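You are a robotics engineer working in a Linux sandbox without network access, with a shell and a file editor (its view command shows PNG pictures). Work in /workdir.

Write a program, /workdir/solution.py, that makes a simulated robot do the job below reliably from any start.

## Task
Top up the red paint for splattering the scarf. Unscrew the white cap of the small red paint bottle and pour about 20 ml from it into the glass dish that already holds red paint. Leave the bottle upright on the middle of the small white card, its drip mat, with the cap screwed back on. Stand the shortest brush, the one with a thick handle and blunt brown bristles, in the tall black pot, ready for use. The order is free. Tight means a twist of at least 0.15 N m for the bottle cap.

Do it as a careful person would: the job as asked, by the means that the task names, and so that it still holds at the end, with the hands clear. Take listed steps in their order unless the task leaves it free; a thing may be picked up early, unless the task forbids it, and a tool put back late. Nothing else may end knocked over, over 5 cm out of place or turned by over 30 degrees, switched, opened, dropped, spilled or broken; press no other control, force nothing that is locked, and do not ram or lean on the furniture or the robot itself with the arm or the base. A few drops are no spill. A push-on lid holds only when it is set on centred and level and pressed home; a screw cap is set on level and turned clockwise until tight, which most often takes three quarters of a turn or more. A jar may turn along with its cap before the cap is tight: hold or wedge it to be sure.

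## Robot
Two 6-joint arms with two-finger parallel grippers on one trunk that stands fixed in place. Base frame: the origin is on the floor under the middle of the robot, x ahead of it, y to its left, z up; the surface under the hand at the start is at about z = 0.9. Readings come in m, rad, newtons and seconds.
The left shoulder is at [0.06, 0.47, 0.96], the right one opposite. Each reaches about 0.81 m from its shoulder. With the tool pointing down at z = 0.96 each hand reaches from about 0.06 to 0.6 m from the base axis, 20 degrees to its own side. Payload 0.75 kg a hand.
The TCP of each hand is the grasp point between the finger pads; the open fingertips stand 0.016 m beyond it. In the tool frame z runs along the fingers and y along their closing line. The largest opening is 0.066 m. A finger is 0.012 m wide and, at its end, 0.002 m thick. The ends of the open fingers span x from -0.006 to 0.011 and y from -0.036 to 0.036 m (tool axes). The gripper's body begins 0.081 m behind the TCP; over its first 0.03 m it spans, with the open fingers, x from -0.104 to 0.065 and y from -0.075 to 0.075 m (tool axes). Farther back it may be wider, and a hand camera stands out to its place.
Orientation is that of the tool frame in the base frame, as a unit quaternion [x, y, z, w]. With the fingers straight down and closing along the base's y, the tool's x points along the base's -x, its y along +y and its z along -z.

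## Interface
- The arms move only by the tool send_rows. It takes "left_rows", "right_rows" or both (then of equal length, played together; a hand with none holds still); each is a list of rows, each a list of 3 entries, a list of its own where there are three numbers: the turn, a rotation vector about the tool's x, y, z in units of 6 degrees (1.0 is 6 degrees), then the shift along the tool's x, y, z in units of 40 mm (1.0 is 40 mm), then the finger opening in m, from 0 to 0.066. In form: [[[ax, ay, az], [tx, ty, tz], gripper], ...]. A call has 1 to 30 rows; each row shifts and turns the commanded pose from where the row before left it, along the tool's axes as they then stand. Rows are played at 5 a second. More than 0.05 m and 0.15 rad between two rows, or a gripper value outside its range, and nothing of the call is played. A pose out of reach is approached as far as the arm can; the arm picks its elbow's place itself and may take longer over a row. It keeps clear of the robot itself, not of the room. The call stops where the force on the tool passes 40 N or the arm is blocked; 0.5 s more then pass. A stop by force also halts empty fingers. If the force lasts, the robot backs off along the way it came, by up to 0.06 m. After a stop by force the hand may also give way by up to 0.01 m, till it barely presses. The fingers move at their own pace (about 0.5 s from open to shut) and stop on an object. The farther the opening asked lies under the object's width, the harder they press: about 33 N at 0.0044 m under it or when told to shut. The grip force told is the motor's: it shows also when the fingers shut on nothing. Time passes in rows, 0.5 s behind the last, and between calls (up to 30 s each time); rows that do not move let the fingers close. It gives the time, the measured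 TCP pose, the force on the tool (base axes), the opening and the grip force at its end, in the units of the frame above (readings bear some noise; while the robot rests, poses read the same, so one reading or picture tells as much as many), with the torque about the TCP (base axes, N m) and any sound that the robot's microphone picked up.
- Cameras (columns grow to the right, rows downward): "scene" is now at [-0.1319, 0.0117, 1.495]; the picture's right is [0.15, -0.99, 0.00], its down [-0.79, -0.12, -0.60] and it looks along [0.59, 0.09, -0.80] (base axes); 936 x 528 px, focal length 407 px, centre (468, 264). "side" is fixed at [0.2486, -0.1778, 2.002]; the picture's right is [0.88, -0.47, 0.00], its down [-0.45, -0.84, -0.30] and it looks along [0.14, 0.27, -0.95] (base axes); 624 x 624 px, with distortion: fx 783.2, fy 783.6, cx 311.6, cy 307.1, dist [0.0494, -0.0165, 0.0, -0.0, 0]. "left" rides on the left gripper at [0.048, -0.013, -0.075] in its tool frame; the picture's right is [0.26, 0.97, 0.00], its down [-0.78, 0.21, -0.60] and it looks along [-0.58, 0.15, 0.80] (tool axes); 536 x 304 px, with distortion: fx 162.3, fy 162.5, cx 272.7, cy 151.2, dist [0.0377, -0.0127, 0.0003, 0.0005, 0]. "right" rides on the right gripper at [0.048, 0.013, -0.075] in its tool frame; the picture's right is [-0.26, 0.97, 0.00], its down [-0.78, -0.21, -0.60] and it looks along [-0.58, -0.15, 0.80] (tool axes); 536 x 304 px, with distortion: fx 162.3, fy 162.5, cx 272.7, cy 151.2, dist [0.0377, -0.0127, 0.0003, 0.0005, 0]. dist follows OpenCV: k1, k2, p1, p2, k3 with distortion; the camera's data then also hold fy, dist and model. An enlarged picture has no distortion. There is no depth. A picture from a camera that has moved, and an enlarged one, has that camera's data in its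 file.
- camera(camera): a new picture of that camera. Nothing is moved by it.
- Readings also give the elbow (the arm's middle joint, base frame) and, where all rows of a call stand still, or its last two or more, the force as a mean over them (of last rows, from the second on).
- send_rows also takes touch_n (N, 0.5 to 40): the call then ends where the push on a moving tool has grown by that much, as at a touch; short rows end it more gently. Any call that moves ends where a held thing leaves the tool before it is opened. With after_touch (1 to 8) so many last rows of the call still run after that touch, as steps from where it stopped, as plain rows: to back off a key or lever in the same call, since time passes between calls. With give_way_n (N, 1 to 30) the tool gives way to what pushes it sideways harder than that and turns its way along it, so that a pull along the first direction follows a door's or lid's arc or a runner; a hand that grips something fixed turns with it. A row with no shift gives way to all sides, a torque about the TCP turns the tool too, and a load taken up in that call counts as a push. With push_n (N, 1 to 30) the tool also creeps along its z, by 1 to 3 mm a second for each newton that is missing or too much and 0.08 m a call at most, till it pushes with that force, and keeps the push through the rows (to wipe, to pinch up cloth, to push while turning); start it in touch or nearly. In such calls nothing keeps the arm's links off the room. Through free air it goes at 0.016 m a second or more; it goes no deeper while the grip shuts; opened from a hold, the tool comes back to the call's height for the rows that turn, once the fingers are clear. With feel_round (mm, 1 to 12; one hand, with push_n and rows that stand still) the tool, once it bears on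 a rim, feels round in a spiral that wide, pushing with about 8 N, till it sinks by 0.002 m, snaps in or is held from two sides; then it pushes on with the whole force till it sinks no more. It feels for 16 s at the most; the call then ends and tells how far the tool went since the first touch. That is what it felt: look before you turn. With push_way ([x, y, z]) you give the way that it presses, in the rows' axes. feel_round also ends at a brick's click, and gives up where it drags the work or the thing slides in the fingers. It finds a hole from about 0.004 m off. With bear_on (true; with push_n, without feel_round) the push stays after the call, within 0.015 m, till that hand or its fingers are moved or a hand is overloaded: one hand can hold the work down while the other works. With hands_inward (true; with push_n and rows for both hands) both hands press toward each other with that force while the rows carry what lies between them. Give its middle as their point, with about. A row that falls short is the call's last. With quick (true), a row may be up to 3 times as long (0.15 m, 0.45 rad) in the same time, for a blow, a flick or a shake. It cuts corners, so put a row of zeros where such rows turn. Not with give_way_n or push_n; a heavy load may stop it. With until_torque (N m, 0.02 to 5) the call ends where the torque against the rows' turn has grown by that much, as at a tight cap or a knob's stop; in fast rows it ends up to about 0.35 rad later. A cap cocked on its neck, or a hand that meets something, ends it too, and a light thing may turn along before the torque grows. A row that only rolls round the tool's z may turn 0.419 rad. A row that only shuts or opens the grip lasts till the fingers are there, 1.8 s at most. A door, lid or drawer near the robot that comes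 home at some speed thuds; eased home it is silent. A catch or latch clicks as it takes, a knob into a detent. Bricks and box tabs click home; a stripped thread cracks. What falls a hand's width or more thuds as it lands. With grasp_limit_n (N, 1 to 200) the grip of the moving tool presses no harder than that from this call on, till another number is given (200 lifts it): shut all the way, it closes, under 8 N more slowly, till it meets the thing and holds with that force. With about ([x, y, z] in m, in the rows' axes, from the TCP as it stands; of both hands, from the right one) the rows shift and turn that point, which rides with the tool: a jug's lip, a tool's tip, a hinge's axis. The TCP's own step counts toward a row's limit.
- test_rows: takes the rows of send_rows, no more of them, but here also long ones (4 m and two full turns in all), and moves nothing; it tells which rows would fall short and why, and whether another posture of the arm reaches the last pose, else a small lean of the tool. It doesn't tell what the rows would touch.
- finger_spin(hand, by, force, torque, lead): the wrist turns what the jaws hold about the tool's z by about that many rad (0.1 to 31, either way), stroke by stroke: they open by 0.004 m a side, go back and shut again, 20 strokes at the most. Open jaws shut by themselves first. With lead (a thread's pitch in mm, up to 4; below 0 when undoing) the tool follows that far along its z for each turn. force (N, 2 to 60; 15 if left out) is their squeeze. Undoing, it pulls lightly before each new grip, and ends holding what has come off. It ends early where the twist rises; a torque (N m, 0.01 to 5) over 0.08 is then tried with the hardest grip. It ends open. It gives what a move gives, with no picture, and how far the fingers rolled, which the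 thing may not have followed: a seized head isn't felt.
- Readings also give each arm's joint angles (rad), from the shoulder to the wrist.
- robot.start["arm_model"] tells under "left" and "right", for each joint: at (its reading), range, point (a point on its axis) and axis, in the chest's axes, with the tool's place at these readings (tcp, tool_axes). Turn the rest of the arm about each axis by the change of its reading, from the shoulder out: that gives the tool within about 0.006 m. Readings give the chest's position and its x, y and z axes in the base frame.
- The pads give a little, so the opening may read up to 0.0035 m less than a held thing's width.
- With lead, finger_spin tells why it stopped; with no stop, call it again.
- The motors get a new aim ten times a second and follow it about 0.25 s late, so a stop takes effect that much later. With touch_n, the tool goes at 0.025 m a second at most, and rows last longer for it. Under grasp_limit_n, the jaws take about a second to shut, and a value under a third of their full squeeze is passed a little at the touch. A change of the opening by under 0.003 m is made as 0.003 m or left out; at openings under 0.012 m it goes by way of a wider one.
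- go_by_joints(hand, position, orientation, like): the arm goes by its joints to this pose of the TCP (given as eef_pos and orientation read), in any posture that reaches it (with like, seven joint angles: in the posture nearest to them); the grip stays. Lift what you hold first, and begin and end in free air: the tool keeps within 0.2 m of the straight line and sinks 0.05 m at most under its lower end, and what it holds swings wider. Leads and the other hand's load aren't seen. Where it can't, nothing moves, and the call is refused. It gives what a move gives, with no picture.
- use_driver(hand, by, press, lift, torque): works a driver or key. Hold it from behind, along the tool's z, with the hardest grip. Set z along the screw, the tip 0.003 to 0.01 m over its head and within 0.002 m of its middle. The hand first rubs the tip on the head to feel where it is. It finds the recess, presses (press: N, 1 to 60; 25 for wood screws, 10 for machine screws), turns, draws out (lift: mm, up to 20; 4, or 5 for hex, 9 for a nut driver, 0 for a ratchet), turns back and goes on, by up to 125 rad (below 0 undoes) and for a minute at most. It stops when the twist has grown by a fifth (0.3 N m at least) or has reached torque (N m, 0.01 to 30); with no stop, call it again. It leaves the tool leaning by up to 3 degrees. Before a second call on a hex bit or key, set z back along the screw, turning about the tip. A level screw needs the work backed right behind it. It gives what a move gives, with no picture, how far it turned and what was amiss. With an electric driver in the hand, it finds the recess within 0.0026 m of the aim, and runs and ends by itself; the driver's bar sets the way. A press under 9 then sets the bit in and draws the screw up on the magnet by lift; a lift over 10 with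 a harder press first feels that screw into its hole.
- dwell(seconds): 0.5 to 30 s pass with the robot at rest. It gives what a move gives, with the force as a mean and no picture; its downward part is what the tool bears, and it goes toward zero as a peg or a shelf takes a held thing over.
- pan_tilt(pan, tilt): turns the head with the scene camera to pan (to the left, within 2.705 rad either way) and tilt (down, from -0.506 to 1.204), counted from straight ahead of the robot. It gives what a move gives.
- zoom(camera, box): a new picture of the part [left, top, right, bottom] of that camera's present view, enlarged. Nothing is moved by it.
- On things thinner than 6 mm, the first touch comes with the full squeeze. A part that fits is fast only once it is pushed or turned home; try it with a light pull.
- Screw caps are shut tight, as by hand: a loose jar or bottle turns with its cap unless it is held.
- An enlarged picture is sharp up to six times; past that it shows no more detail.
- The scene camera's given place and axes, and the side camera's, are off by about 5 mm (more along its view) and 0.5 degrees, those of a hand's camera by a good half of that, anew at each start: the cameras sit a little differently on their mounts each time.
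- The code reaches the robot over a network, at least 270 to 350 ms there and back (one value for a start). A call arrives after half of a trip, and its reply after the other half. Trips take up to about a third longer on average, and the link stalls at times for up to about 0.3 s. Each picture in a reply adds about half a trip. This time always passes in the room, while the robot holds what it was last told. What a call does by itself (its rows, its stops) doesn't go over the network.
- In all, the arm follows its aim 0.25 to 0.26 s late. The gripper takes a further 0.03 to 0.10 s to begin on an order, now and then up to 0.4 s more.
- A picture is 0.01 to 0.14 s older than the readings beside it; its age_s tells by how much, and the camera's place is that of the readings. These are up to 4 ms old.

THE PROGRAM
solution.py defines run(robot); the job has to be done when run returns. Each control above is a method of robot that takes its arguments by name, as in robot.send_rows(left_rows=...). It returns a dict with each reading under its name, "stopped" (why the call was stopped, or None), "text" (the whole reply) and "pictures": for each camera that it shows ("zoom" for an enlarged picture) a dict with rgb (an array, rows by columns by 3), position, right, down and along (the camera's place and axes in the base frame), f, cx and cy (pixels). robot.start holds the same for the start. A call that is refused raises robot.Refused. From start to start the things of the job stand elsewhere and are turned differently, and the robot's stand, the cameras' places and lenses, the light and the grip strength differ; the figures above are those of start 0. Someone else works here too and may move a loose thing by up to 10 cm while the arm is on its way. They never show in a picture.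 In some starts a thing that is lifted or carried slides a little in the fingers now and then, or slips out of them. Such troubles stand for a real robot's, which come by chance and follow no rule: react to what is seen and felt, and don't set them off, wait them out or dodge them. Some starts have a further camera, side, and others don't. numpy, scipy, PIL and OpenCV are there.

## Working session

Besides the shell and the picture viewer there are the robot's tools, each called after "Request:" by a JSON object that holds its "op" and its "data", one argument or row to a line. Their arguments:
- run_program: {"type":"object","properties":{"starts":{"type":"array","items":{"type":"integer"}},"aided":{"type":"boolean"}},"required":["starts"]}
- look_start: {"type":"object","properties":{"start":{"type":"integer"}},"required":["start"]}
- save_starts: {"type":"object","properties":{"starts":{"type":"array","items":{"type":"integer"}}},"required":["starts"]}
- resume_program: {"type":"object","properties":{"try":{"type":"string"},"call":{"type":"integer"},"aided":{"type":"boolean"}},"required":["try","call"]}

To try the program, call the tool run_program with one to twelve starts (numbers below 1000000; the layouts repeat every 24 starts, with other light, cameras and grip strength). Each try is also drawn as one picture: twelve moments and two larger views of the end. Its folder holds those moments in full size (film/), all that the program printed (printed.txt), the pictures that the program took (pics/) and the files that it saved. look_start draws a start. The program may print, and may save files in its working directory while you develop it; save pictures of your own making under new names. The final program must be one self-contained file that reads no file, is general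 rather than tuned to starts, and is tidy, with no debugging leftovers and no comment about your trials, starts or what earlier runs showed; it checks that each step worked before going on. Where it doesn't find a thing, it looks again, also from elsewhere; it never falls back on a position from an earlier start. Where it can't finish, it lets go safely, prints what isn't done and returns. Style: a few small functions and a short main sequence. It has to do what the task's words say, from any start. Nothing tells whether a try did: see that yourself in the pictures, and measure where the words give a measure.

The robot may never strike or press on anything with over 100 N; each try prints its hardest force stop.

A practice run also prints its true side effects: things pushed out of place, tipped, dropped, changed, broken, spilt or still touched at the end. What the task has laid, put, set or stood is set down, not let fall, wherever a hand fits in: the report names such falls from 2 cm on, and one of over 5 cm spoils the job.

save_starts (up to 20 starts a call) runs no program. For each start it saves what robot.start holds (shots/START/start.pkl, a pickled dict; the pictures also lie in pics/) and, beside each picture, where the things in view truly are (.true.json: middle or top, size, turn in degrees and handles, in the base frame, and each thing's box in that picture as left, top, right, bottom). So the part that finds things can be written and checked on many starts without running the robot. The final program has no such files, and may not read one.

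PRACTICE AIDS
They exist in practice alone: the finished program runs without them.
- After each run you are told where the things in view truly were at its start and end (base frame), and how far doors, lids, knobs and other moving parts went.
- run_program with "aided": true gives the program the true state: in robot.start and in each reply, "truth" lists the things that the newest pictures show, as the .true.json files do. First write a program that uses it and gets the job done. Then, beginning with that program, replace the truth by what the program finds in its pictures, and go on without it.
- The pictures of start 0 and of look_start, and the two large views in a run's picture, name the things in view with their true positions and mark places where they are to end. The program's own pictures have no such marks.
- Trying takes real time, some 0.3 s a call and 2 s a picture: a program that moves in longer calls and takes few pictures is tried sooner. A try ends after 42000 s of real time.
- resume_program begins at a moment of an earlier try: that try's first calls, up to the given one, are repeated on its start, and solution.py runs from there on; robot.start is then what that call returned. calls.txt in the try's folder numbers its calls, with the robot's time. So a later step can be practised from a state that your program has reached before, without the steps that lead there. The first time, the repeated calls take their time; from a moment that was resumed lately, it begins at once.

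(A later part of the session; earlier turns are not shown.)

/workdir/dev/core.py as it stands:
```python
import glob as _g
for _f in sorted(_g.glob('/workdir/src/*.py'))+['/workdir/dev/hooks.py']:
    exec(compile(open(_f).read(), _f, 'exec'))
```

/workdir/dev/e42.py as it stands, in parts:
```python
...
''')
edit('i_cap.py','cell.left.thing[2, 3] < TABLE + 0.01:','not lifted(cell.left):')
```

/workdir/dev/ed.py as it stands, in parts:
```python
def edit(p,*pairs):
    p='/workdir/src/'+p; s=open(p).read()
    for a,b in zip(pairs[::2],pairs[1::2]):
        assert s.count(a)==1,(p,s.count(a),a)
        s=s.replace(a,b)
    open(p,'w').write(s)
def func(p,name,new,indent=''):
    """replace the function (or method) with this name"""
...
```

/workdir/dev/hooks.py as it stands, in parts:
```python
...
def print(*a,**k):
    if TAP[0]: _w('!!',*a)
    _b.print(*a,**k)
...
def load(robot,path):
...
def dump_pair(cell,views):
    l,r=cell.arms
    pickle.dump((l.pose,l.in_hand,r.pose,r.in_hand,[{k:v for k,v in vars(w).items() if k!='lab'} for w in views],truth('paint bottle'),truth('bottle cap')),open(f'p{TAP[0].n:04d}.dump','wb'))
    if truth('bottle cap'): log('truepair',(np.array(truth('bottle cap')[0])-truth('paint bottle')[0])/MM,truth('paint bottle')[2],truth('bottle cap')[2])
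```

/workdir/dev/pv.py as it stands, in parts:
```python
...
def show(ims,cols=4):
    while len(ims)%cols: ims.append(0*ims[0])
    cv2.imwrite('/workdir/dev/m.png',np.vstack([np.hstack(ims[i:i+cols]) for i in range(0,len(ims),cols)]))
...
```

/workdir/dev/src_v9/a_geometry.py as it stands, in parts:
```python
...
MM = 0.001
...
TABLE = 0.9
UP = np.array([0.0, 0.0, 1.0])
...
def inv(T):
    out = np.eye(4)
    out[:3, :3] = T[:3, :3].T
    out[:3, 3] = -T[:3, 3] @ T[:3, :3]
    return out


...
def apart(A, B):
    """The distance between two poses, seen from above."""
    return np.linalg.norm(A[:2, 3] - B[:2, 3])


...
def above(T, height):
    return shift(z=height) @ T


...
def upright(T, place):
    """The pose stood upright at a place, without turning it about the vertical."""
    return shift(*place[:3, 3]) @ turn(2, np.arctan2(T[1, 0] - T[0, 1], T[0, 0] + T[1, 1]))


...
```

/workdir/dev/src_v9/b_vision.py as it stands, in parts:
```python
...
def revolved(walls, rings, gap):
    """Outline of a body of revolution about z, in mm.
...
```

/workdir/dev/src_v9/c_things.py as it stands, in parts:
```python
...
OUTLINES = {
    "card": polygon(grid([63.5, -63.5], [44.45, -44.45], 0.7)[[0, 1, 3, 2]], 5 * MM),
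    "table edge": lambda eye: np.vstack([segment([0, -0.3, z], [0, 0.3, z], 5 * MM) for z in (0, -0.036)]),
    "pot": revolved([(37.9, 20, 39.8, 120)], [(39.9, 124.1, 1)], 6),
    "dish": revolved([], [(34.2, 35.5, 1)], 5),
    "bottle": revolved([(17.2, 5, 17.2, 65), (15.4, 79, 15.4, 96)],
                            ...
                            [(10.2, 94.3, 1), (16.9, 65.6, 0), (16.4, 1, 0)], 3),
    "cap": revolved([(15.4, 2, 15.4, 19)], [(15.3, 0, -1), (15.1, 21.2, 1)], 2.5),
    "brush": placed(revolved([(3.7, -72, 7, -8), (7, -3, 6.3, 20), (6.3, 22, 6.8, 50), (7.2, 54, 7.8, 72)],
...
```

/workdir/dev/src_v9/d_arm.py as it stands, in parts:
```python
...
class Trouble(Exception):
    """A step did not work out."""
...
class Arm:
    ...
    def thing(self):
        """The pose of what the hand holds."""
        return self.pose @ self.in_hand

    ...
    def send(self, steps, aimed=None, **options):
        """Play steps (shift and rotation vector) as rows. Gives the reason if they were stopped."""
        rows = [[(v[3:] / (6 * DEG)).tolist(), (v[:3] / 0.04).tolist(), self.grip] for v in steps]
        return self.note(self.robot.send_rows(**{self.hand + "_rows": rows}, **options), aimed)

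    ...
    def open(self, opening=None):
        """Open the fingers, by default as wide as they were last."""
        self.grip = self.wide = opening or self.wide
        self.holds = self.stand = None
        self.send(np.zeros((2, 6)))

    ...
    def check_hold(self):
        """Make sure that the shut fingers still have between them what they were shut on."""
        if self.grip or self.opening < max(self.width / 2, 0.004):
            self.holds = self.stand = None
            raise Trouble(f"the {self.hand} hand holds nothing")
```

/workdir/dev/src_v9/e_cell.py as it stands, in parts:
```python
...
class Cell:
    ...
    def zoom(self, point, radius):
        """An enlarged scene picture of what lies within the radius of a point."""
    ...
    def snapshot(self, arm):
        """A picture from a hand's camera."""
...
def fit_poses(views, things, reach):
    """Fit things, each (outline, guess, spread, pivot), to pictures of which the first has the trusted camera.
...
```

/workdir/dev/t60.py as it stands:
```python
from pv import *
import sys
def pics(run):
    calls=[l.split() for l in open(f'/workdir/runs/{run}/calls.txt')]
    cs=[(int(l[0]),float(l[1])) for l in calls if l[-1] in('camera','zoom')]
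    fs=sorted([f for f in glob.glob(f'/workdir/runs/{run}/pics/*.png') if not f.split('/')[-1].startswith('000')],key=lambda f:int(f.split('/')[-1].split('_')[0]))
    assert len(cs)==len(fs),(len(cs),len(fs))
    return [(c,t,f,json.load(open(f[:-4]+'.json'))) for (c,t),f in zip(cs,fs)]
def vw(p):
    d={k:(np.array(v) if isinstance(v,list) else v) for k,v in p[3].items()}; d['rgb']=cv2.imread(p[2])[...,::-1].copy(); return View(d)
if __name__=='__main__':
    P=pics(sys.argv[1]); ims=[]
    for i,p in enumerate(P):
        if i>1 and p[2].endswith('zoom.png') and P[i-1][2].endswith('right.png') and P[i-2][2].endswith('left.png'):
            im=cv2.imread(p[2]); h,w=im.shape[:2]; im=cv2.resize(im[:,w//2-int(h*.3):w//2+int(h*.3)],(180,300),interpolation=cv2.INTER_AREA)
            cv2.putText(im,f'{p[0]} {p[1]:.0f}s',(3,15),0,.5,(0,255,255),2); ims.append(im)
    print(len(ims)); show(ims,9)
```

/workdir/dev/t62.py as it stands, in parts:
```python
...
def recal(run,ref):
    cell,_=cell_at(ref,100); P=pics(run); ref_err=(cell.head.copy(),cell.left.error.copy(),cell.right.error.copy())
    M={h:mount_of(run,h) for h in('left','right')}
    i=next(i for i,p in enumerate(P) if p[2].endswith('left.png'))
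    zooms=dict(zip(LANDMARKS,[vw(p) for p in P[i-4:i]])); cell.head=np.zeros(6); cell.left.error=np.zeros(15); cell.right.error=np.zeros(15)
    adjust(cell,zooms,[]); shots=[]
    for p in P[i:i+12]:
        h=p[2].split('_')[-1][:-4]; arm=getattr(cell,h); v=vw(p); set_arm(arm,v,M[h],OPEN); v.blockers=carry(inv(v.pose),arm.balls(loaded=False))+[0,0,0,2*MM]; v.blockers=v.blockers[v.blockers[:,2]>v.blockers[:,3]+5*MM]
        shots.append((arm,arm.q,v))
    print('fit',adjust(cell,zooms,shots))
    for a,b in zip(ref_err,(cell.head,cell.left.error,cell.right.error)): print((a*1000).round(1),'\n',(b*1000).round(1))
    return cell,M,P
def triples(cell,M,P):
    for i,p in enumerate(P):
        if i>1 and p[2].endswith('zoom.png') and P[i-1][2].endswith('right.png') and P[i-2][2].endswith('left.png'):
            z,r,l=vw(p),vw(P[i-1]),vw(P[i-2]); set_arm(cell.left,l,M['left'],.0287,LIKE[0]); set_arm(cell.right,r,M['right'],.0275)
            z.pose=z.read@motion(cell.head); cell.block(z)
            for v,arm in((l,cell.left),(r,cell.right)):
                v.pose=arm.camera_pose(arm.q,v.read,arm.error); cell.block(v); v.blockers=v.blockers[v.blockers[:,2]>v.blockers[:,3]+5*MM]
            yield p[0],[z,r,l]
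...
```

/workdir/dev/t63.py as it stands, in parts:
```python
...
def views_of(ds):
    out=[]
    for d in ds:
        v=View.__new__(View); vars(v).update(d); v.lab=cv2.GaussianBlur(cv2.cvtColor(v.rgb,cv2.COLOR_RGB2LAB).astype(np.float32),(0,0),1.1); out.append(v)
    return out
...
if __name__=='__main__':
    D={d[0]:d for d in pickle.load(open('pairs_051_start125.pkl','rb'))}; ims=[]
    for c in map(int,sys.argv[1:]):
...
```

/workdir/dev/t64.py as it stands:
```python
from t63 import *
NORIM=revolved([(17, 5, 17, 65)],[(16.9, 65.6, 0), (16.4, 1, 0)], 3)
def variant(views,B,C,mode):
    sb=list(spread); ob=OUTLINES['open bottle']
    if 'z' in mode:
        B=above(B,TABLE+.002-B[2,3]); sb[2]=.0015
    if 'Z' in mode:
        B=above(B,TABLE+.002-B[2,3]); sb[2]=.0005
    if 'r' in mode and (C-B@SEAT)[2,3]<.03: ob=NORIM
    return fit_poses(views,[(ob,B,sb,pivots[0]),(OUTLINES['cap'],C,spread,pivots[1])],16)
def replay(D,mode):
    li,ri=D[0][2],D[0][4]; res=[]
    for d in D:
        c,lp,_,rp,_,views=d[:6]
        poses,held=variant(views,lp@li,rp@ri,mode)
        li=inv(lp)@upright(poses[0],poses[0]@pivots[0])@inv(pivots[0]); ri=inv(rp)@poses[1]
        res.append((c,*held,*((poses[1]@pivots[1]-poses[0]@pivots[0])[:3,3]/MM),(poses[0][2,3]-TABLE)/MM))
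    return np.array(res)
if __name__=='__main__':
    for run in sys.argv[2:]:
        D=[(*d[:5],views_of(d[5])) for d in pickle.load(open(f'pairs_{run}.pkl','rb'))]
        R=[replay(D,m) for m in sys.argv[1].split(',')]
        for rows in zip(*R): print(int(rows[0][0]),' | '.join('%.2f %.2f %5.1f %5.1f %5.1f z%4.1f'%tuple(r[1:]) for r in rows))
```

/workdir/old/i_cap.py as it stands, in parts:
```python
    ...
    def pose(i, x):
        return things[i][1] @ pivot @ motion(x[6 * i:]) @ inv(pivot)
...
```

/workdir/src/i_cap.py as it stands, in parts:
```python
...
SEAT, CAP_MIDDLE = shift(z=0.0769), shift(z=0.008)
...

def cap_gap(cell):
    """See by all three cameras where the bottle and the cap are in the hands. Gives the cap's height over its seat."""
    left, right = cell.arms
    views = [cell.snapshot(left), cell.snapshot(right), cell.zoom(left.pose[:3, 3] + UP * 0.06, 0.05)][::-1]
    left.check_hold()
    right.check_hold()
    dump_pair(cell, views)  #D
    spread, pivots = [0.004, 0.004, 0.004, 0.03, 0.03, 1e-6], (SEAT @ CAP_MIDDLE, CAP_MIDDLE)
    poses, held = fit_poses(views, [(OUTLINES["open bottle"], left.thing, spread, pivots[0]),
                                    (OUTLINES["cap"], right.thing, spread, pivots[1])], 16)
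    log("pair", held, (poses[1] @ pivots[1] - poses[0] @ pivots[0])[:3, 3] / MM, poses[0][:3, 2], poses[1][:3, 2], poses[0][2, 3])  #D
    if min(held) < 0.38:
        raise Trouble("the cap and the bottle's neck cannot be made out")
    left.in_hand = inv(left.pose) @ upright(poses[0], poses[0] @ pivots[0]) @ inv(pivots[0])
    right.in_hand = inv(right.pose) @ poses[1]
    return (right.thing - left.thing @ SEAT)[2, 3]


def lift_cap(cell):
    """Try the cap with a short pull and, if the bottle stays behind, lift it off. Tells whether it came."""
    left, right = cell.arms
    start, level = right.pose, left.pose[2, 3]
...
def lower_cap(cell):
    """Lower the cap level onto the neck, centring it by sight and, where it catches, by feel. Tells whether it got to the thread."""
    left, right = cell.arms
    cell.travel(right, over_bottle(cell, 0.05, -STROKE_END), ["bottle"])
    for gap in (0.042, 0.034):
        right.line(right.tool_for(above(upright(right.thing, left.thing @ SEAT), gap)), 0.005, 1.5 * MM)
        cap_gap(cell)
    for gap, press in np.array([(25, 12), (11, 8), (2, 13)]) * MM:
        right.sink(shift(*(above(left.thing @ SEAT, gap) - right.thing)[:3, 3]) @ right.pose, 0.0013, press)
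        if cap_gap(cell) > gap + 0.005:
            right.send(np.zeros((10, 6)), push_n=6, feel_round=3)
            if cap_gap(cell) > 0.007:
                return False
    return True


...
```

```bash
cd /workdir/dev; cat > t65.py <<'E'
from t64 import *
for s in (125,130,134):
    D=[]; T=[]
    for f in sorted(glob.glob(f'/workdir/runs/052_start{s}/p0*.dump')):
        lp,li,rp,ri,ds,tb,tc=pickle.load(open(f,'rb')); D.append((int(f[-9:-5]),lp,li,rp,ri,views_of(ds))); T.append(np.r_[(np.array(tc[0])-tb[0])/MM-[0,0,41],(tb[0][2]-.948)/MM])
    R=[np.vstack([replay(D[:1],m),replay(D[1:],m)]) for m in sys.argv[1].split(',')]
    for t,*rows in zip(T,*R): print(int(rows[0][0]),t.round(),' | '.join('%.2f %.2f %5.1f %5.1f %5.1f z%4.1f'%tuple(r[1:]) for r in rows))
E
python t65.py -,Z,Zr; python t64.py -,Zr 051_start130 051_start134; sed -i 's/pairs_051_start125.pkl/pairs_051_start134.pkl/' t63.py; python t63.py 311 428 437
```

```text
271 [ 1.  1. 33.  0.] 0.69 0.86   0.4   0.4  31.8 z 2.1 | 0.69 0.87   0.4   0.4  31.8 z 2.0 | 0.69 0.87   0.4   0.4  31.8 z 2.0
381 [ 2.  1. 41.  1.] 0.71 0.84   2.8   0.7  39.7 z 3.1 | 0.71 0.83   3.0   0.7  39.6 z 2.2 | 0.71 0.83   3.0   0.7  39.6 z 2.2
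393 [-1.  1. 36.  1.] 0.69 0.88  -0.6   0.7  35.3 z 2.9 | 0.71 0.87  -0.6   0.8  35.3 z 2.1 | 0.71 0.87  -0.6   0.8  35.3 z 2.1
406 [ 0.  0. 24.  2.] 0.61 0.85  -0.3   0.1  25.1 z 1.2 | 0.60 0.89   0.8  -0.0  23.8 z 2.2 | 0.77 0.89   0.1  -0.2  24.4 z 2.0
421 [ 1.  0. 11.  1.] 0.58 0.85   0.9   0.0  11.1 z 1.5 | 0.64 0.86   1.0  -0.1  10.7 z 2.0 | 0.78 0.84   1.0  -0.3  10.6 z 2.0
433 [1. 0. 2. 0.] 0.58 0.86   0.0   0.4   1.8 z 1.0 | 0.56 0.84  -0.3  -0.0   2.4 z 1.8 | 0.80 0.87   0.0   0.1   1.9 z 1.8
441 [ 1.  0.  0. -1.] 0.58 0.85   0.0   0.2   0.4 z 0.0 | 0.57 0.81  -0.0  -0.0  -0.3 z 1.8 | 0.76 0.84   0.0  -0.1  -0.8 z 1.8
263 [-1.  1. 38. -1.] 0.76 0.84  -0.3   0.9  37.3 z-0.0 | 0.74 0.85  -0.2   1.0  37.0 z 1.8 | 0.74 0.85  -0.2   1.0  37.0 z 1.8
387 [-1. -3. 39.  2.] 0.71 0.90  -0.6  -2.7  38.9 z 2.7 | 0.71 0.90  -0.6  -2.7  38.9 z 2.2 | 0.71 0.90  -0.6  -2.7  38.9 z 2.2
395 [ 0. -1. 35.  3.] 0.76 0.88   0.1  -0.8  35.0 z 3.2 | 0.73 0.89   0.1  -0.7  35.2 z 2.2 | 0.73 0.89   0.1  -0.7  35.2 z 2.2
411 [-1.  0. 22.  4.] 0.70 0.88  -0.5   0.1  22.5 z 4.3 | 0.59 0.87  -2.7   0.5  25.6 z 1.7 | 0.80 0.80  -2.5  -0.3  25.4 z 1.6
421 [1. 0. 9. 4.] 0.66 0.85   0.6   0.3  10.1 z 2.5 | 0.63 0.80  -1.1   0.2  12.0 z 1.7 | 0.80 0.80  -0.9   0.0  11.8 z 1.7
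435 [1. 0. 2. 3.] 0.66 0.84  -0.7   0.1   3.7 z 0.5 | 0.64 0.86  -0.7   0.0   3.6 z 1.7 | 0.82 0.83  -0.5   0.1   3.4 z 1.7
443 [ 1.  0. -1.  3.] 0.64 0.80  -0.7   0.5   5.6 z-1.8 | 0.65 0.85   0.1   0.5   0.3 z 1.9 | 0.79 0.85   0.4   0.3   0.4 z 2.1
266 [ 0. -2. 36.  0.] 0.71 0.83   0.1  -1.3  34.7 z 1.1 | 0.73 0.80   0.0  -1.2  34.6 z 1.9 | 0.73 0.80   0.0  -1.2  34.6 z 1.9
378 [ 0. -2. 43.  4.] 0.71 0.88   0.0  -2.5  43.0 z 4.2 | 0.74 0.88  -0.4  -2.2  43.8 z 2.1 | 0.74 0.88  -0.4  -2.2  43.8 z 2.1
386 [-1.  0. 35.  4.] 0.72 0.87  -1.3  -0.2  35.1 z 4.3 | 0.72 0.87  -1.7   0.0  35.8 z 2.2 | 0.72 0.87  -1.7   0.0  35.8 z 2.2
398 [ 1.  0. 23.  5.] 0.69 0.90   0.6  -0.4  23.4 z 4.8 | 0.64 0.89  -1.9  -0.2  26.7 z 1.9 | 0.83 0.88   0.1   0.3  24.7 z 2.2
411 [0. 0. 9. 5.] 0.67 0.86  -0.1  -0.2   9.6 z 3.8 | 0.65 0.87  -0.1  -0.2   9.9 z 2.3 | 0.85 0.89  -0.3   0.3  10.4 z 2.3
421 [0. 0. 2. 4.] 0.64 0.87  -0.1   0.7   3.2 z 1.8 | 0.64 0.87  -0.1   0.6   3.1 z 1.9 | 0.85 0.84  -0.2   0.6   3.0 z 2.0
429 [0. 0. 0. 4.] 0.65 0.86   0.1   0.8   0.2 z 2.6 | 0.60 0.86  -0.3   0.9   1.7 z 1.9 | 0.72 0.85  -0.2   1.2   1.5 z 1.9
252 0.72 0.83   0.5  -1.4  33.5 z 3.1 | 0.72 0.86   0.5  -1.3  33.7 z 2.1
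376 0.75 0.84  -0.3  -2.2  43.8 z 2.6 | 0.74 0.85  -0.3  -2.3  43.8 z 2.1
383 0.75 0.83   0.5   0.2  38.1 z 2.8 | 0.74 0.87  -0.1   0.2  38.7 z 1.8
398 0.77 0.86  -1.1  -0.9  26.4 z 0.2 | 0.84 0.88  -0.6  -0.5  25.6 z 1.8
417 0.77 0.83   0.9  -0.6  18.8 z-1.1 | 0.83 0.91   1.3  -0.8  17.9 z 1.7
423 0.63 0.56   0.1   0.1   9.9 z-3.2 | 0.83 0.61   3.4   0.7   4.9 z 2.0
484 0.70 0.84  -1.0  -0.2  36.1 z-0.1 | 0.68 0.82  -0.9  -0.3  35.8 z 1.8
492 0.75 0.84  -0.8   0.3  36.3 z 0.2 | 0.73 0.84  -0.7   0.3  36.1 z 1.7
506 0.73 0.88  -0.2  -0.0  22.3 z-0.1 | 0.84 0.89  -0.5  -0.1  22.5 z 1.7
517 0.68 0.88  -1.7  -0.1  12.0 z-3.0 | 0.84 0.90  -0.1  -0.5   9.3 z 1.9
538 0.65 0.77  -1.4  -0.1   4.8 z-3.2 | 0.81 0.86   0.3   0.0   2.0 z 1.8
546 0.59 0.84  -1.0   1.3   3.8 z-4.2 | 0.86 0.84   0.5  -0.0  -0.4 z 1.9
311 0.56 0.74   2.3   0.1  39.3 z-0.3 | 0.57 0.76   0.3   0.3  35.6 z 2.1
428 0.66 0.72  -4.1  -3.6  34.2 z 3.0 | 0.61 0.74  -4.1  -4.4  33.2 z 2.2
437 0.69 0.77  -4.1   1.1  21.7 z 3.7 | 0.74 0.79  -4.5   1.2  22.4 z 2.2
460 0.73 0.78  -7.4  -2.3  17.6 z-0.3 | 0.74 0.84  -7.1  -2.1  16.9 z 2.1
466 0.59 0.76  -5.5  -2.7  17.3 z-1.0 | 0.74 0.81  -5.7  -2.4  17.0 z 1.9
537 0.67 0.62   0.8  -3.1  43.9 z 7.0 | 0.55 0.63   0.2  -3.0  45.1 z 2.5
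545 0.54 0.61  -0.2  -1.3  35.3 z 5.1 | 0.71 0.59  -0.0  -1.7  35.4 z 2.5
556 0.64 0.81   0.4  -0.8  23.5 z 5.8 | 0.76 0.80  -0.1  -0.7  24.7 z 2.4
573 0.61 0.81  -0.5   1.0   9.3 z 5.2 | 0.75 0.82  -0.8   0.3   9.7 z 2.5
583 0.51 0.57   1.9  -0.6   0.1 z 4.6 | 0.74 0.80   0.0   0.5   2.7 z 2.3
591 0.55 0.51   4.9   1.2  -3.6 z 1.6 | 0.67 0.73   5.0   5.8   0.4 z 1.8
```

View /workdir/dev/m.png

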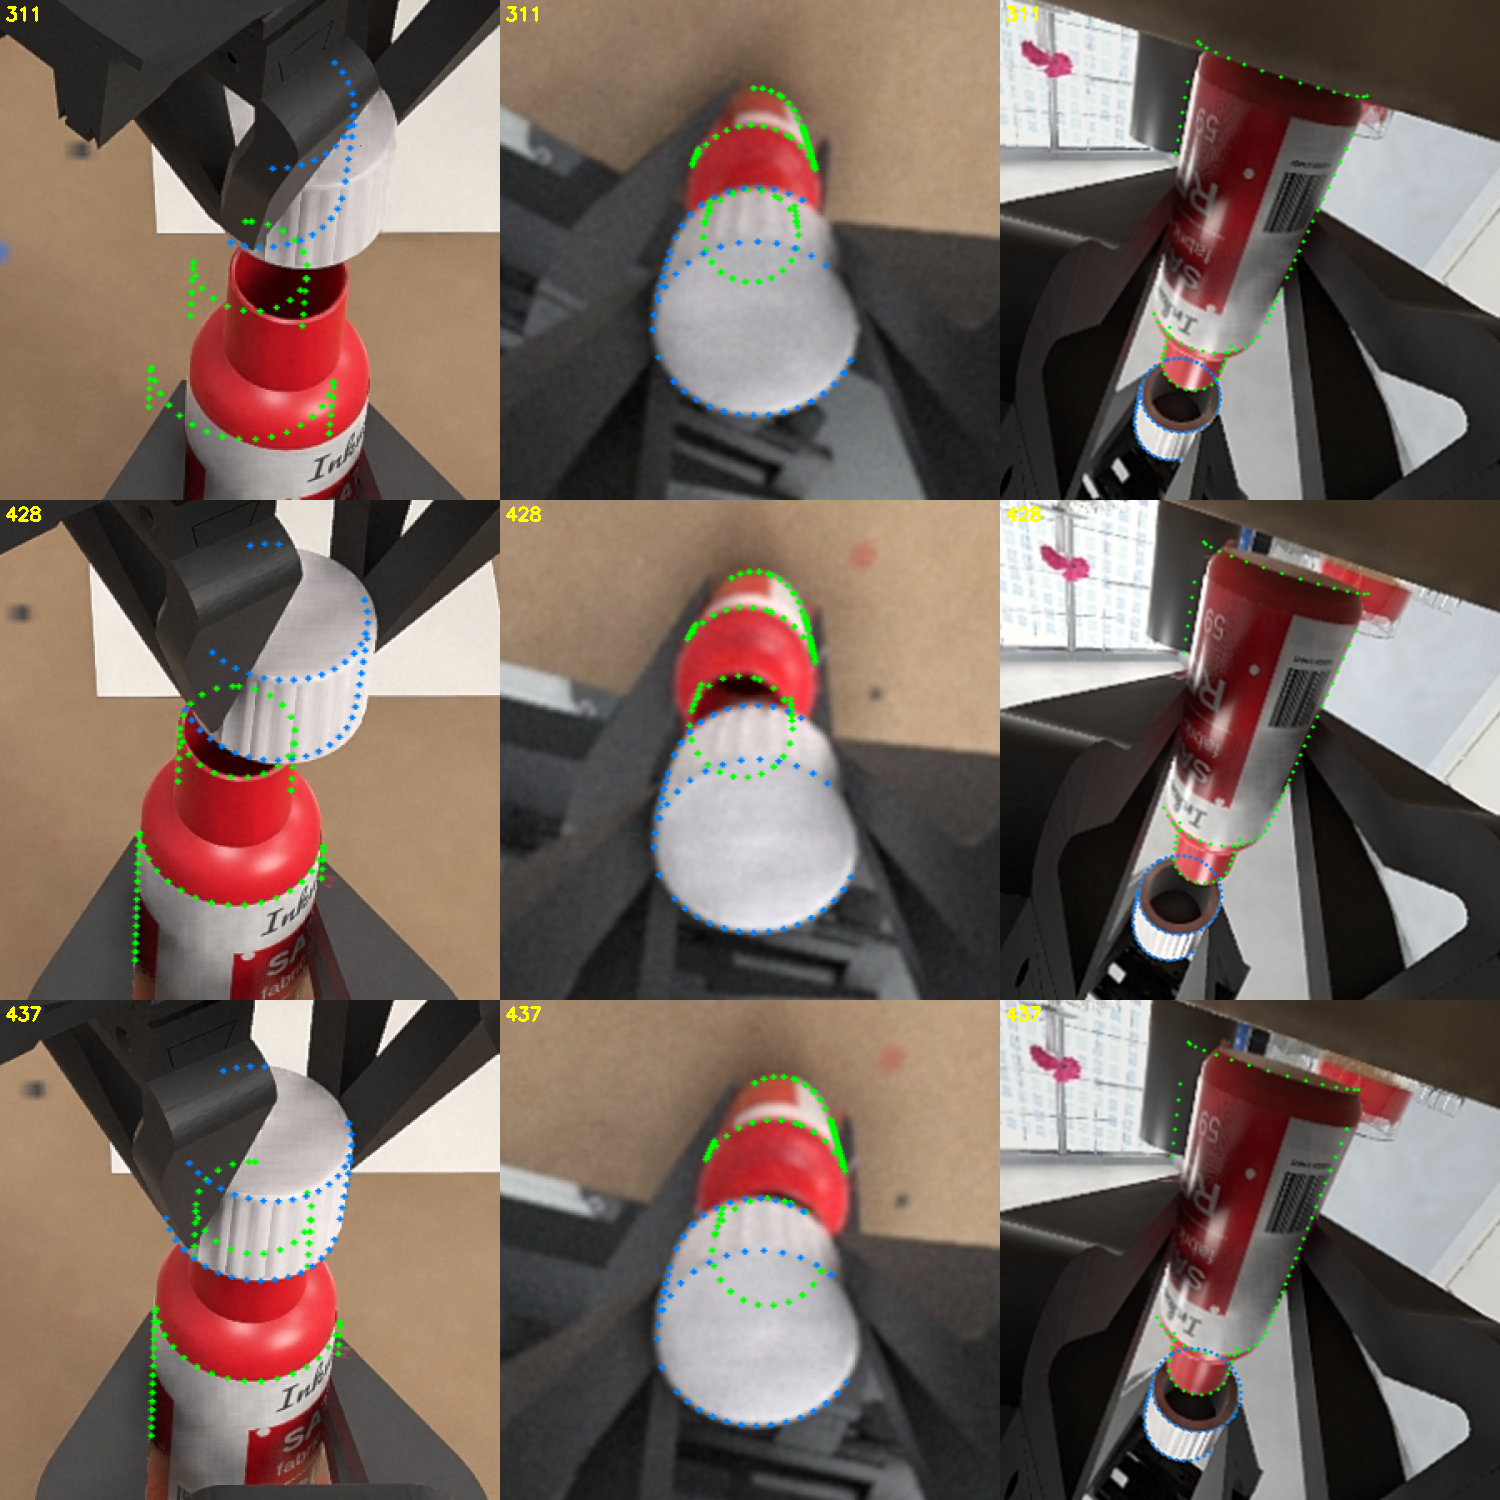

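```bash
cd /workdir/dev; python - <<'E'
s=open('t64.py').read()
s=s.replace("    if 'r' in mode and","""    if 'c' in mode: B=above(B,np.clip(B[2,3],TABLE,TABLE+.006)-B[2,3])
    low=(C-B@SEAT)[2,3]<.03
    if 't' in mode and low: sb[2]=.0007
    if 'T' in mode: sb[2]=.0015
    if 'n' in mode and low: ob=NECK
    if 'r' in mode and""")
s=s.replace("def variant","NECK=revolved([(17, 5, 17, 65)],[(16.9, 65.6, 0), (16.4, 1, 0),(10.2,ZN,0)], 3)\ndef variant").replace("NORIM=","import os; ZN=float(os.environ.get('ZN',76))\nNORIM=")
open('t64.py','w').write(s)
E
python t65.py r,rc,rct,rcT > o1.txt & python t64.py r,rc,rct,rcT 051_start125 051_start130 > o2.txt; wait; cat o1.txt o2.txt
```

```text
271 [ 1.  1. 33.  0.] 0.69 0.86   0.4   0.4  31.8 z 2.1 | 0.69 0.86   0.4   0.4  31.8 z 2.1 | 0.69 0.86   0.4   0.4  31.8 z 2.1 | 0.68 0.88   0.3   0.5  31.8 z 1.9
381 [ 2.  1. 41.  1.] 0.71 0.84   2.8   0.7  39.7 z 3.1 | 0.71 0.84   2.8   0.7  39.7 z 3.1 | 0.71 0.84   2.8   0.7  39.7 z 3.1 | 0.67 0.85   3.1   0.6  39.5 z 2.7
393 [-1.  1. 36.  1.] 0.69 0.88  -0.6   0.7  35.3 z 2.9 | 0.69 0.88  -0.6   0.7  35.3 z 2.9 | 0.69 0.88  -0.6   0.7  35.3 z 2.9 | 0.69 0.89  -0.6   0.7  35.2 z 2.9
406 [ 0.  0. 24.  2.] 0.77 0.90   0.1  -0.1  24.6 z 1.7 | 0.77 0.90   0.1  -0.1  24.6 z 1.7 | 0.79 0.88   0.3  -0.2  24.0 z 3.0 | 0.79 0.90   0.3  -0.2  24.1 z 2.5
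421 [ 1.  0. 11.  1.] 0.83 0.85   0.3  -0.4  12.0 z-0.3 | 0.83 0.85   0.3  -0.4  12.0 z-0.3 | 0.78 0.86   1.0  -0.4  10.6 z 2.3 | 0.74 0.86   0.5  -0.4  11.6 z 0.9
433 [1. 0. 2. 0.] 0.77 0.86   0.1   0.2   1.9 z 0.5 | 0.77 0.87  -0.1   0.1   2.1 z 0.5 | 0.75 0.86   0.2   0.2   1.8 z 1.0 | 0.79 0.87   0.0   0.2   2.0 z 0.4
441 [ 1.  0.  0. -1.] 0.77 0.87   0.2   0.2   0.0 z-0.1 | 0.80 0.84   0.2   0.1  -0.3 z 0.1 | 0.79 0.85   0.1   0.1  -0.2 z 0.3 | 0.75 0.87  -0.0   0.1  -0.4 z 0.1
263 [-1.  1. 38. -1.] 0.76 0.84  -0.3   0.9  37.3 z-0.0 | 0.76 0.84  -0.3   0.9  37.3 z-0.0 | 0.76 0.84  -0.3   0.9  37.3 z-0.0 | 0.77 0.83  -0.3   0.9  37.3 z-0.0
387 [-1. -3. 39.  2.] 0.71 0.90  -0.6  -2.7  38.9 z 2.7 | 0.71 0.90  -0.6  -2.7  38.9 z 2.7 | 0.71 0.90  -0.6  -2.7  38.9 z 2.7 | 0.73 0.91  -0.6  -2.6  38.9 z 2.6
395 [ 0. -1. 35.  3.] 0.76 0.88   0.1  -0.8  35.0 z 3.2 | 0.76 0.88   0.1  -0.8  35.0 z 3.2 | 0.76 0.88   0.1  -0.8  35.0 z 3.2 | 0.72 0.90  -0.2  -0.8  35.5 z 2.6
411 [-1.  0. 22.  4.] 0.80 0.89  -1.1   0.1  23.7 z 2.1 | 0.80 0.89  -1.1   0.1  23.7 z 2.1 | 0.80 0.88  -1.1   0.1  23.4 z 3.7 | 0.82 0.89  -1.1   0.0  23.6 z 2.6
421 [1. 0. 9. 4.] 0.78 0.83  -1.1   0.1  12.0 z 0.2 | 0.78 0.83  -1.1   0.1  12.0 z 0.2 | 0.74 0.88   0.3   0.2  10.2 z 3.5 | 0.82 0.78  -0.9   0.0  11.8 z 0.9
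435 [1. 0. 2. 3.] 0.73 0.81  -2.4  -0.1   5.9 z-1.9 | 0.82 0.79  -0.7   0.1   3.8 z-0.4 | 0.82 0.82  -0.5   0.1   3.4 z 1.8 | 0.80 0.79  -0.6   0.1   3.7 z-0.2
443 [ 1.  0. -1.  3.] 0.72 0.77  -1.8   0.9   5.9 z-2.5 | 0.87 0.86  -0.3   0.5   1.2 z 0.3 | 0.78 0.82   0.1   0.3   0.9 z 1.3 | 0.75 0.78  -0.4   0.3   1.7 z-0.0
266 [ 0. -2. 36.  0.] 0.71 0.83   0.1  -1.3  34.7 z 1.1 | 0.71 0.83   0.1  -1.3  34.7 z 1.1 | 0.71 0.83   0.1  -1.3  34.7 z 1.1 | 0.72 0.80   0.1  -1.3  34.5 z 1.4
378 [ 0. -2. 43.  4.] 0.71 0.88   0.0  -2.5  43.0 z 4.2 | 0.71 0.88   0.0  -2.5  43.0 z 4.2 | 0.71 0.88   0.0  -2.5  43.0 z 4.2 | 0.73 0.89  -0.0  -2.5  43.0 z 4.3
386 [-1.  0. 35.  4.] 0.72 0.87  -1.3  -0.2  35.1 z 4.3 | 0.72 0.87  -1.3  -0.2  35.1 z 4.3 | 0.72 0.87  -1.3  -0.2  35.1 z 4.3 | 0.71 0.87  -1.3  -0.2  35.1 z 4.4
398 [ 1.  0. 23.  5.] 0.84 0.87   0.1   0.4  24.6 z 3.2 | 0.84 0.87   0.1   0.4  24.6 z 3.2 | 0.85 0.87   0.2   0.5  24.4 z 4.4 | 0.84 0.88   0.1   0.4  24.5 z 3.7
411 [0. 0. 9. 5.] 0.84 0.88  -0.3   0.3  10.2 z 3.6 | 0.84 0.88  -0.3   0.3  10.2 z 3.6 | 0.84 0.89  -0.3   0.3  10.2 z 4.4 | 0.83 0.87  -0.3   0.3  10.3 z 3.7
421 [0. 0. 2. 4.] 0.84 0.85  -0.1   0.6   2.9 z 2.1 | 0.84 0.85  -0.1   0.6   2.9 z 2.1 | 0.84 0.86  -0.2   0.6   2.9 z 2.8 | 0.84 0.86  -0.2   0.5   2.9 z 2.2
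429 [0. 0. 0. 4.] 0.81 0.84  -0.1   0.7   0.3 z 2.5 | 0.81 0.84  -0.1   0.7   0.3 z 2.5 | 0.82 0.86  -0.1   0.8   0.2 z 3.0 | 0.83 0.85  -0.1   0.8   0.3 z 2.6
268 0.69 0.86  -0.9  -0.0  35.9 z 1.3 | 0.69 0.86  -0.9  -0.0  35.9 z 1.3 | 0.69 0.86  -0.9  -0.0  35.9 z 1.3 | 0.70 0.86  -0.9   0.0  36.0 z 0.9
382 0.71 0.87   2.8  -2.5  42.1 z 3.8 | 0.71 0.87   2.8  -2.5  42.1 z 3.8 | 0.71 0.87   2.8  -2.5  42.1 z 3.8 | 0.71 0.87   2.7  -2.5  42.1 z 3.6
391 0.69 0.87   0.7   1.5  32.8 z 3.7 | 0.69 0.87   0.7   1.5  32.8 z 3.7 | 0.69 0.87   0.7   1.5  32.8 z 3.7 | 0.69 0.89   0.7   1.5  32.8 z 3.7
402 0.86 0.85  -0.2  -0.8  21.3 z 1.5 | 0.86 0.85  -0.2  -0.8  21.3 z 1.5 | 0.81 0.87   0.1  -0.8  20.6 z 3.6 | 0.83 0.84  -0.2  -0.9  21.1 z 2.4
418 0.71 0.86  -0.5  -4.0  21.7 z-3.9 | 0.80 0.84   2.2  -3.7  17.7 z 0.6 | 0.78 0.82   2.3  -3.7  17.5 z 0.9 | 0.77 0.85   2.2  -3.6  17.8 z 0.6
424 0.77 0.86   1.8  -2.7  20.7 z-4.8 | 0.80 0.87   4.1  -2.5  17.3 z 0.3 | 0.80 0.87   4.0  -2.5  17.3 z 0.3 | 0.80 0.87   4.1  -2.5  17.3 z 0.2
442 0.65 0.82   1.2  -1.6  30.4 z 0.2 | 0.86 0.80   2.2  -1.4  29.4 z 0.6 | 0.78 0.78   2.6  -1.2  29.0 z 2.6 | 0.84 0.79   2.3  -1.4  29.3 z 1.3
451 0.85 0.86   4.4  -0.6  28.4 z-0.4 | 0.86 0.84   4.8  -0.5  27.8 z-0.1 | 0.78 0.84   4.9  -0.5  27.5 z 2.6 | 0.84 0.84   4.4  -0.5  28.3 z 0.3
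467 0.74 0.76   3.1  -2.0  21.3 z-3.1 | 0.81 0.82   5.7  -1.6  17.9 z 0.4 | 0.80 0.82   5.8  -1.6  17.6 z 1.2 | 0.79 0.81   5.8  -1.6  17.6 z 0.8
486 0.77 0.80   4.9  -2.1  21.2 z-3.6 | 0.77 0.81   7.2  -1.9  17.7 z 1.2 | 0.77 0.80   7.2  -1.9  17.8 z 0.6 | 0.77 0.81   7.3  -1.8  17.8 z 0.9
492 0.66 0.80  10.7   2.2  16.1 z-0.5 | 0.74 0.77  10.2   2.6  16.4 z 0.8 | 0.72 0.78  10.3   2.9  16.5 z 0.1 | 0.69 0.79  10.5   2.3  16.1 z 1.0
565 0.66 0.82   4.1  -1.5  39.5 z 1.2 | 0.67 0.79   5.7  -1.8  37.3 z 3.8 | 0.66 0.79   6.7  -1.8  35.8 z 5.8 | 0.65 0.75   6.8  -1.8  35.7 z 6.0
573 0.74 0.79  -0.2  -0.6  35.9 z-0.7 | 0.67 0.85   1.1  -0.4  33.9 z 1.7 | 0.68 0.86   3.3  -0.5  30.9 z 5.7 | 0.69 0.85   2.9  -0.4  31.3 z 5.8
585 0.73 0.85   0.4  -0.8  23.4 z-0.8 | 0.84 0.85   0.3  -1.0  23.5 z-0.2 | 0.75 0.86   3.3  -0.4  18.9 z 5.4 | 0.80 0.85   3.2  -0.5  19.2 z 4.7
602 0.67 0.88  -0.7  -0.5  22.9 z-5.7 | 0.81 0.90   3.6  -0.8  17.2 z 1.1 | 0.80 0.89   3.6  -0.7  17.1 z 1.3 | 0.80 0.89   3.6  -0.8  17.1 z 1.1
608 0.71 0.54   6.3   2.0  15.4 z-2.1 | 0.75 0.61   5.7   2.5  17.5 z-0.4 | 0.76 0.63   5.6   2.4  17.3 z 0.1 | 0.78 0.58   5.5   3.2  17.6 z-0.7
682 0.68 0.82   2.8  -1.6  39.5 z 0.6 | 0.70 0.74   5.8  -1.9  35.7 z 5.6 | 0.68 0.82   5.9  -2.0  35.5 z 5.7 | 0.68 0.81   5.9  -1.9  35.6 z 5.2
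693 0.67 0.80   0.7  -0.2  33.9 z-2.0 | 0.84 0.80   4.0  -0.3  29.4 z 3.0 | 0.82 0.81   4.0  -0.1  29.3 z 4.9 | 0.84 0.84   4.0  -0.2  29.4 z 3.7
705 0.80 0.82  -0.1  -1.0  22.9 z-2.2 | 0.75 0.83   2.1  -0.9  20.1 z 1.2 | 0.80 0.82   3.0  -0.7  18.7 z 4.3 | 0.79 0.83   3.0  -0.6  18.7 z 2.8
723 0.64 0.77   2.1  -3.0  22.8 z-4.9 | 0.83 0.86   5.9  -2.7  17.6 z 1.2 | 0.82 0.85   5.8  -2.7  17.7 z 1.3 | 0.72 0.85   5.8  -2.9  17.7 z 1.1
729 0.74 0.69   6.6  -1.9  23.0 z-6.6 | 0.76 0.78  10.5  -2.0  17.3 z 0.4 | 0.78 0.79  10.5  -2.0  17.4 z 0.1 | 0.75 0.78  10.5  -2.0  17.4 z 0.2
799 0.70 0.81   5.4  -0.8  38.8 z-1.7 | 0.69 0.83   8.2  -0.9  34.5 z 3.8 | 0.70 0.83   8.1  -0.9  34.7 z 3.5 | 0.70 0.85   8.1  -0.9  34.6 z 4.0
808 0.78 0.85   3.2  -0.6  27.9 z-1.7 | 0.77 0.83   5.0  -0.6  25.4 z 0.8 | 0.78 0.83   6.5  -0.7  23.5 z 3.3 | 0.80 0.85   6.5  -0.6  23.5 z 3.3
815 0.84 0.82   4.4  -2.3  20.7 z-1.8 | 0.85 0.80   4.4  -2.3  20.6 z-1.6 | 0.79 0.80   4.9  -2.4  20.0 z 0.9 | 0.85 0.82   4.7  -2.3  20.3 z-0.4
834 0.71 0.80   3.4  -1.0  20.6 z-3.8 | 0.78 0.81   5.6  -0.7  17.2 z 0.7 | 0.77 0.82   5.5  -0.8  17.3 z 0.3 | 0.78 0.82   5.6  -0.8  17.3 z 0.6
840 0.69 0.54  11.2   5.4  15.2 z-2.5 | 0.77 0.54  14.4   5.7  11.1 z 2.8 | 0.71 0.50  13.4   5.9  12.1 z 0.6 | 0.80 0.53  14.4   6.0  11.1 z 2.1
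914 0.70 0.82   6.2  -0.3  33.8 z 3.5 | 0.68 0.85   6.9  -0.2  32.6 z 5.5 | 0.63 0.83   6.2  -0.1  33.7 z 4.0 | 0.74 0.86   7.0  -0.1  32.6 z 6.1
922 0.64 0.86   1.0   0.1  32.8 z 2.2 | 0.84 0.88   3.1  -0.2  30.6 z 3.0 | 0.77 0.89   3.5  -0.3  29.8 z 4.1 | 0.75 0.87   3.5  -0.5  29.6 z 5.5
936 0.81 0.81   1.6  -1.5  20.7 z 0.1 | 0.85 0.83   1.9  -1.6  20.4 z 0.2 | 0.75 0.86   3.7  -1.3  17.8 z 3.8 | 0.78 0.87   4.0  -1.1  17.3 z 4.7
952 0.73 0.89   1.4  -1.5  20.9 z-4.1 | 0.83 0.90   3.8  -1.3  17.3 z 0.5 | 0.83 0.90   3.8  -1.3  17.4 z 0.2 | 0.81 0.91   3.8  -1.3  17.3 z 0.8
958 0.66 0.46   3.7   0.1   9.0 z-1.1 | 0.80 0.57   3.2   1.1   9.2 z 0.9 | 0.72 0.56   3.9   0.5   8.3 z 0.3 | 0.79 0.56   3.2   1.4   9.2 z 0.7
1034 0.76 0.85   2.9  -1.8  43.4 z 0.7 | 0.75 0.84   2.9  -1.7  43.3 z 0.9 | 0.74 0.84   2.9  -1.8  43.4 z 0.9 | 0.76 0.84   2.9  -1.9  43.2 z 1.2
1044 0.76 0.86   0.8  -0.0  33.3 z 0.6 | 0.77 0.86   0.8  -0.0  33.2 z 0.7 | 0.75 0.87   0.8  -0.0  33.3 z 0.6 | 0.78 0.88   0.8  -0.0  33.3 z 0.8
1056 0.75 0.89  -0.6  -1.3  22.2 z 0.9 | 0.76 0.89  -0.6  -1.3  22.2 z 1.0 | 0.75 0.88  -0.6  -1.3  22.3 z 0.8 | 0.76 0.88  -0.5  -1.3  22.1 z 1.0
1068 0.82 0.88  -0.5  -0.9   9.3 z 0.4 | 0.79 0.88  -0.5  -0.9   9.4 z 0.5 | 0.78 0.88  -0.5  -1.0   9.3 z 0.7 | 0.81 0.88  -0.5  -0.9   9.3 z 0.6
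1087 0.75 0.81   0.2  -0.2   2.0 z 1.1 | 0.75 0.79   0.2  -0.2   2.0 z 1.1 | 0.79 0.81   0.2  -0.2   2.0 z 0.9 | 0.77 0.81   0.2  -0.2   2.0 z 1.0
1095 0.83 0.81   0.2  -0.0  -0.6 z 0.5 | 0.75 0.66   0.6  -0.7  -3.1 z 1.9 | 0.82 0.84   0.2  -0.1  -0.6 z 0.4 | 0.83 0.85   0.2   0.0  -0.5 z 0.5
252 0.72 0.83   0.5  -1.4  33.5 z 3.1 | 0.72 0.83   0.5  -1.4  33.5 z 3.1 | 0.72 0.83   0.5  -1.4  33.5 z 3.1 | 0.74 0.85   0.5  -1.3  33.5 z 3.2
376 0.75 0.84  -0.3  -2.2  43.8 z 2.6 | 0.75 0.84  -0.3  -2.2  43.8 z 2.6 | 0.75 0.84  -0.3  -2.2  43.8 z 2.6 | 0.77 0.83  -0.1  -2.3  43.5 z 3.6
383 0.75 0.83   0.5   0.2  38.1 z 2.8 | 0.75 0.83   0.5   0.2  38.1 z 2.8 | 0.75 0.83   0.5   0.2  38.1 z 2.8 | 0.75 0.84   0.5   0.3  38.1 z 3.2
398 0.88 0.86  -0.8  -0.7  26.0 z 0.5 | 0.88 0.86  -0.8  -0.7  26.0 z 0.5 | 0.83 0.88  -0.7  -0.5  25.6 z 2.5 | 0.83 0.86  -0.7  -0.6  25.7 z 1.7
417 0.89 0.85   0.9  -0.9  18.8 z-1.0 | 0.90 0.85   0.9  -0.9  18.8 z-1.1 | 0.88 0.87   0.9  -0.8  18.6 z 0.9 | 0.90 0.86   0.9  -0.9  18.8 z-0.4
423 0.81 0.55   0.9   0.9   8.1 z-2.3 | 0.86 0.65   7.4   1.1   0.2 z 5.5 | 0.85 0.59   3.4   1.3   5.4 z 0.4 | 0.87 0.57   3.4   0.7   5.0 z 0.8
484 0.69 0.83  -1.0  -0.2  36.2 z-0.3 | 0.74 0.83  -0.8  -0.2  35.7 z 1.5 | 0.72 0.83  -1.1  -0.1  36.1 z 0.1 | 0.71 0.82  -1.0  -0.2  36.1 z 0.5
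492 0.75 0.84  -0.7   0.3  36.2 z 0.2 | 0.77 0.83  -0.7   0.3  36.2 z 0.5 | 0.75 0.84  -0.7   0.3  36.2 z 0.4 | 0.75 0.84  -0.7   0.3  36.2 z 0.4
506 0.86 0.89  -0.5  -0.1  22.6 z-0.2 | 0.86 0.89  -0.5  -0.1  22.6 z-0.1 | 0.86 0.89  -0.5  -0.1  22.7 z 0.2 | 0.86 0.89  -0.6  -0.1  22.7 z-0.0
517 0.85 0.90  -0.8  -0.5  10.6 z-0.7 | 0.84 0.89  -0.8  -0.5  10.5 z-0.6 | 0.84 0.90  -0.9  -0.5  10.5 z-0.1 | 0.85 0.90  -0.8  -0.5  10.5 z-0.4
538 0.83 0.86   0.3   0.1   2.1 z 0.3 | 0.81 0.85   0.3   0.0   2.0 z 0.5 | 0.85 0.83   0.3   0.1   2.1 z 0.5 | 0.83 0.85   0.3   0.1   2.1 z 0.4
546 0.78 0.88   0.8   0.5  -0.3 z 0.1 | 0.82 0.89   1.2   0.4  -0.5 z 0.2 | 0.84 0.88   1.1   0.4  -0.4 z 0.1 | 0.78 0.88   0.8   0.5  -0.3 z 0.1
```

```bash
cd /workdir/dev; python - <<'E'
from ed import *
edit('c_things.py','''    "cap": revolved([(15.4, 2,''','''    "bottle's body": revolved([(17, 5, 17, 65)], [(16.9, 65.6, 0), (16.4, 1, 0)], 3),
    "cap": revolved([(15.4, 2,''')
func('i_cap.py','cap_gap','''def cap_gap(cell):
    """See by all three cameras where the bottle and the cap are in the hands. Gives the cap's height over its seat.

    Once the cap is so low that it hides the neck, only the body is fitted, and its height is taken as known.
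    """
    left, right = cell.arms
    views = [cell.snapshot(left), cell.snapshot(right), cell.zoom(left.pose[:3, 3] + UP * 0.06, 0.05)][::-1]
    left.check_hold()
    right.check_hold()
    dump_pair(cell, views)  #D
    bottle, neck = above(left.thing, max(0, TABLE - left.thing[2, 3])), SEAT @ CAP_MIDDLE
    shape, doubt = ("open bottle", 0.004) if (right.thing - bottle @ SEAT)[2, 3] > 0.03 else ("bottle's body", 0.0007)
    (bottle, cap), held = fit_poses(views, [(OUTLINES[shape], bottle, [0.004, 0.004, doubt, 0.03, 0.03, 1e-6], neck),
                                            (OUTLINES["cap"], right.thing, [0.004] * 3 + [0.03, 0.03, 1e-6], CAP_MIDDLE)], 16)
    log("pair", held, (cap @ CAP_MIDDLE - bottle @ neck)[:3, 3] / MM, bottle[:3, 2], cap[:3, 2], bottle[2, 3])  #D
    if min(held) < 0.38:
        raise Trouble("the cap and the bottle's neck cannot be made out")
    left.in_hand = inv(left.pose) @ upright(bottle, bottle @ neck) @ inv(neck)
    right.in_hand = inv(right.pose) @ cap
    return (right.thing - left.thing @ SEAT)[2, 3]
''')
edit('i_cap.py','''        if cap_gap(cell) > gap + 0.005:
            right.send(''','''        if cap_gap(cell) > gap + 0.005:
            if apart(right.thing, left.thing) > 0.003:
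                return False
            right.send(''')
E
python t62.py 051_start134 052_start134 | head -8
cat > t66.py <<'E'
from t60 import *
ims=[]
for s in (126,134,135):
    P=pics(f'051_start{s}'); ov=[p for p in P if p[2].endswith('zoom.png') and p[3]['f']<1100 and p[0]<200]
    hand=[p for p in P if p[2].endswith(('right.png','left.png')) and p[0]>90][0]
    a=[p for p in ov if p[0]<hand[0]][-1]; b=[p for p in ov if p[0]>hand[0]][0]
    for p in (a,hand,b):
        im=cv2.resize(cv2.imread(p[2]),(560,316)); cv2.putText(im,f'{s} {p[0]}',(3,15),0,.5,(0,255,255),2); ims.append(im)
show(ims,3)
E
python t66.py
```

```text
fit 0.7860494213324992
[-2.  -0.1 11.2  2.7 -8.3  0.3] 
 [ 0.2  0.7  5.3  2.8 -2.5  4.3]
[  0.5   4.2  -0.6 -18.6 -27.3 -57.2  -3.1  -0.8   0.6   0.8  -0.8   1.3  -3.7   0.8   0.9] 
 [ -2.3   3.7  -1.5 -18.8 -26.7 -57.4  -2.1  -0.3  -0.2   0.4  -0.4   1.4  -2.3   1.5   1.5]
[-14.1  -3.9   3.3  50.2 -47.2  58.6  -1.9   0.   -1.5  -0.6   2.6   5.7  -3.5  -0.4   0.5] 
 [-12.5  -0.8  -3.8  51.5 -43.8  54.6   0.6   0.4  -3.3  -0.4   4.2   6.2   1.1  -1.4  -0.5]
[array([ 1.51,  0.82,  1.35, -1.57,  1.54,  2.24])]
```

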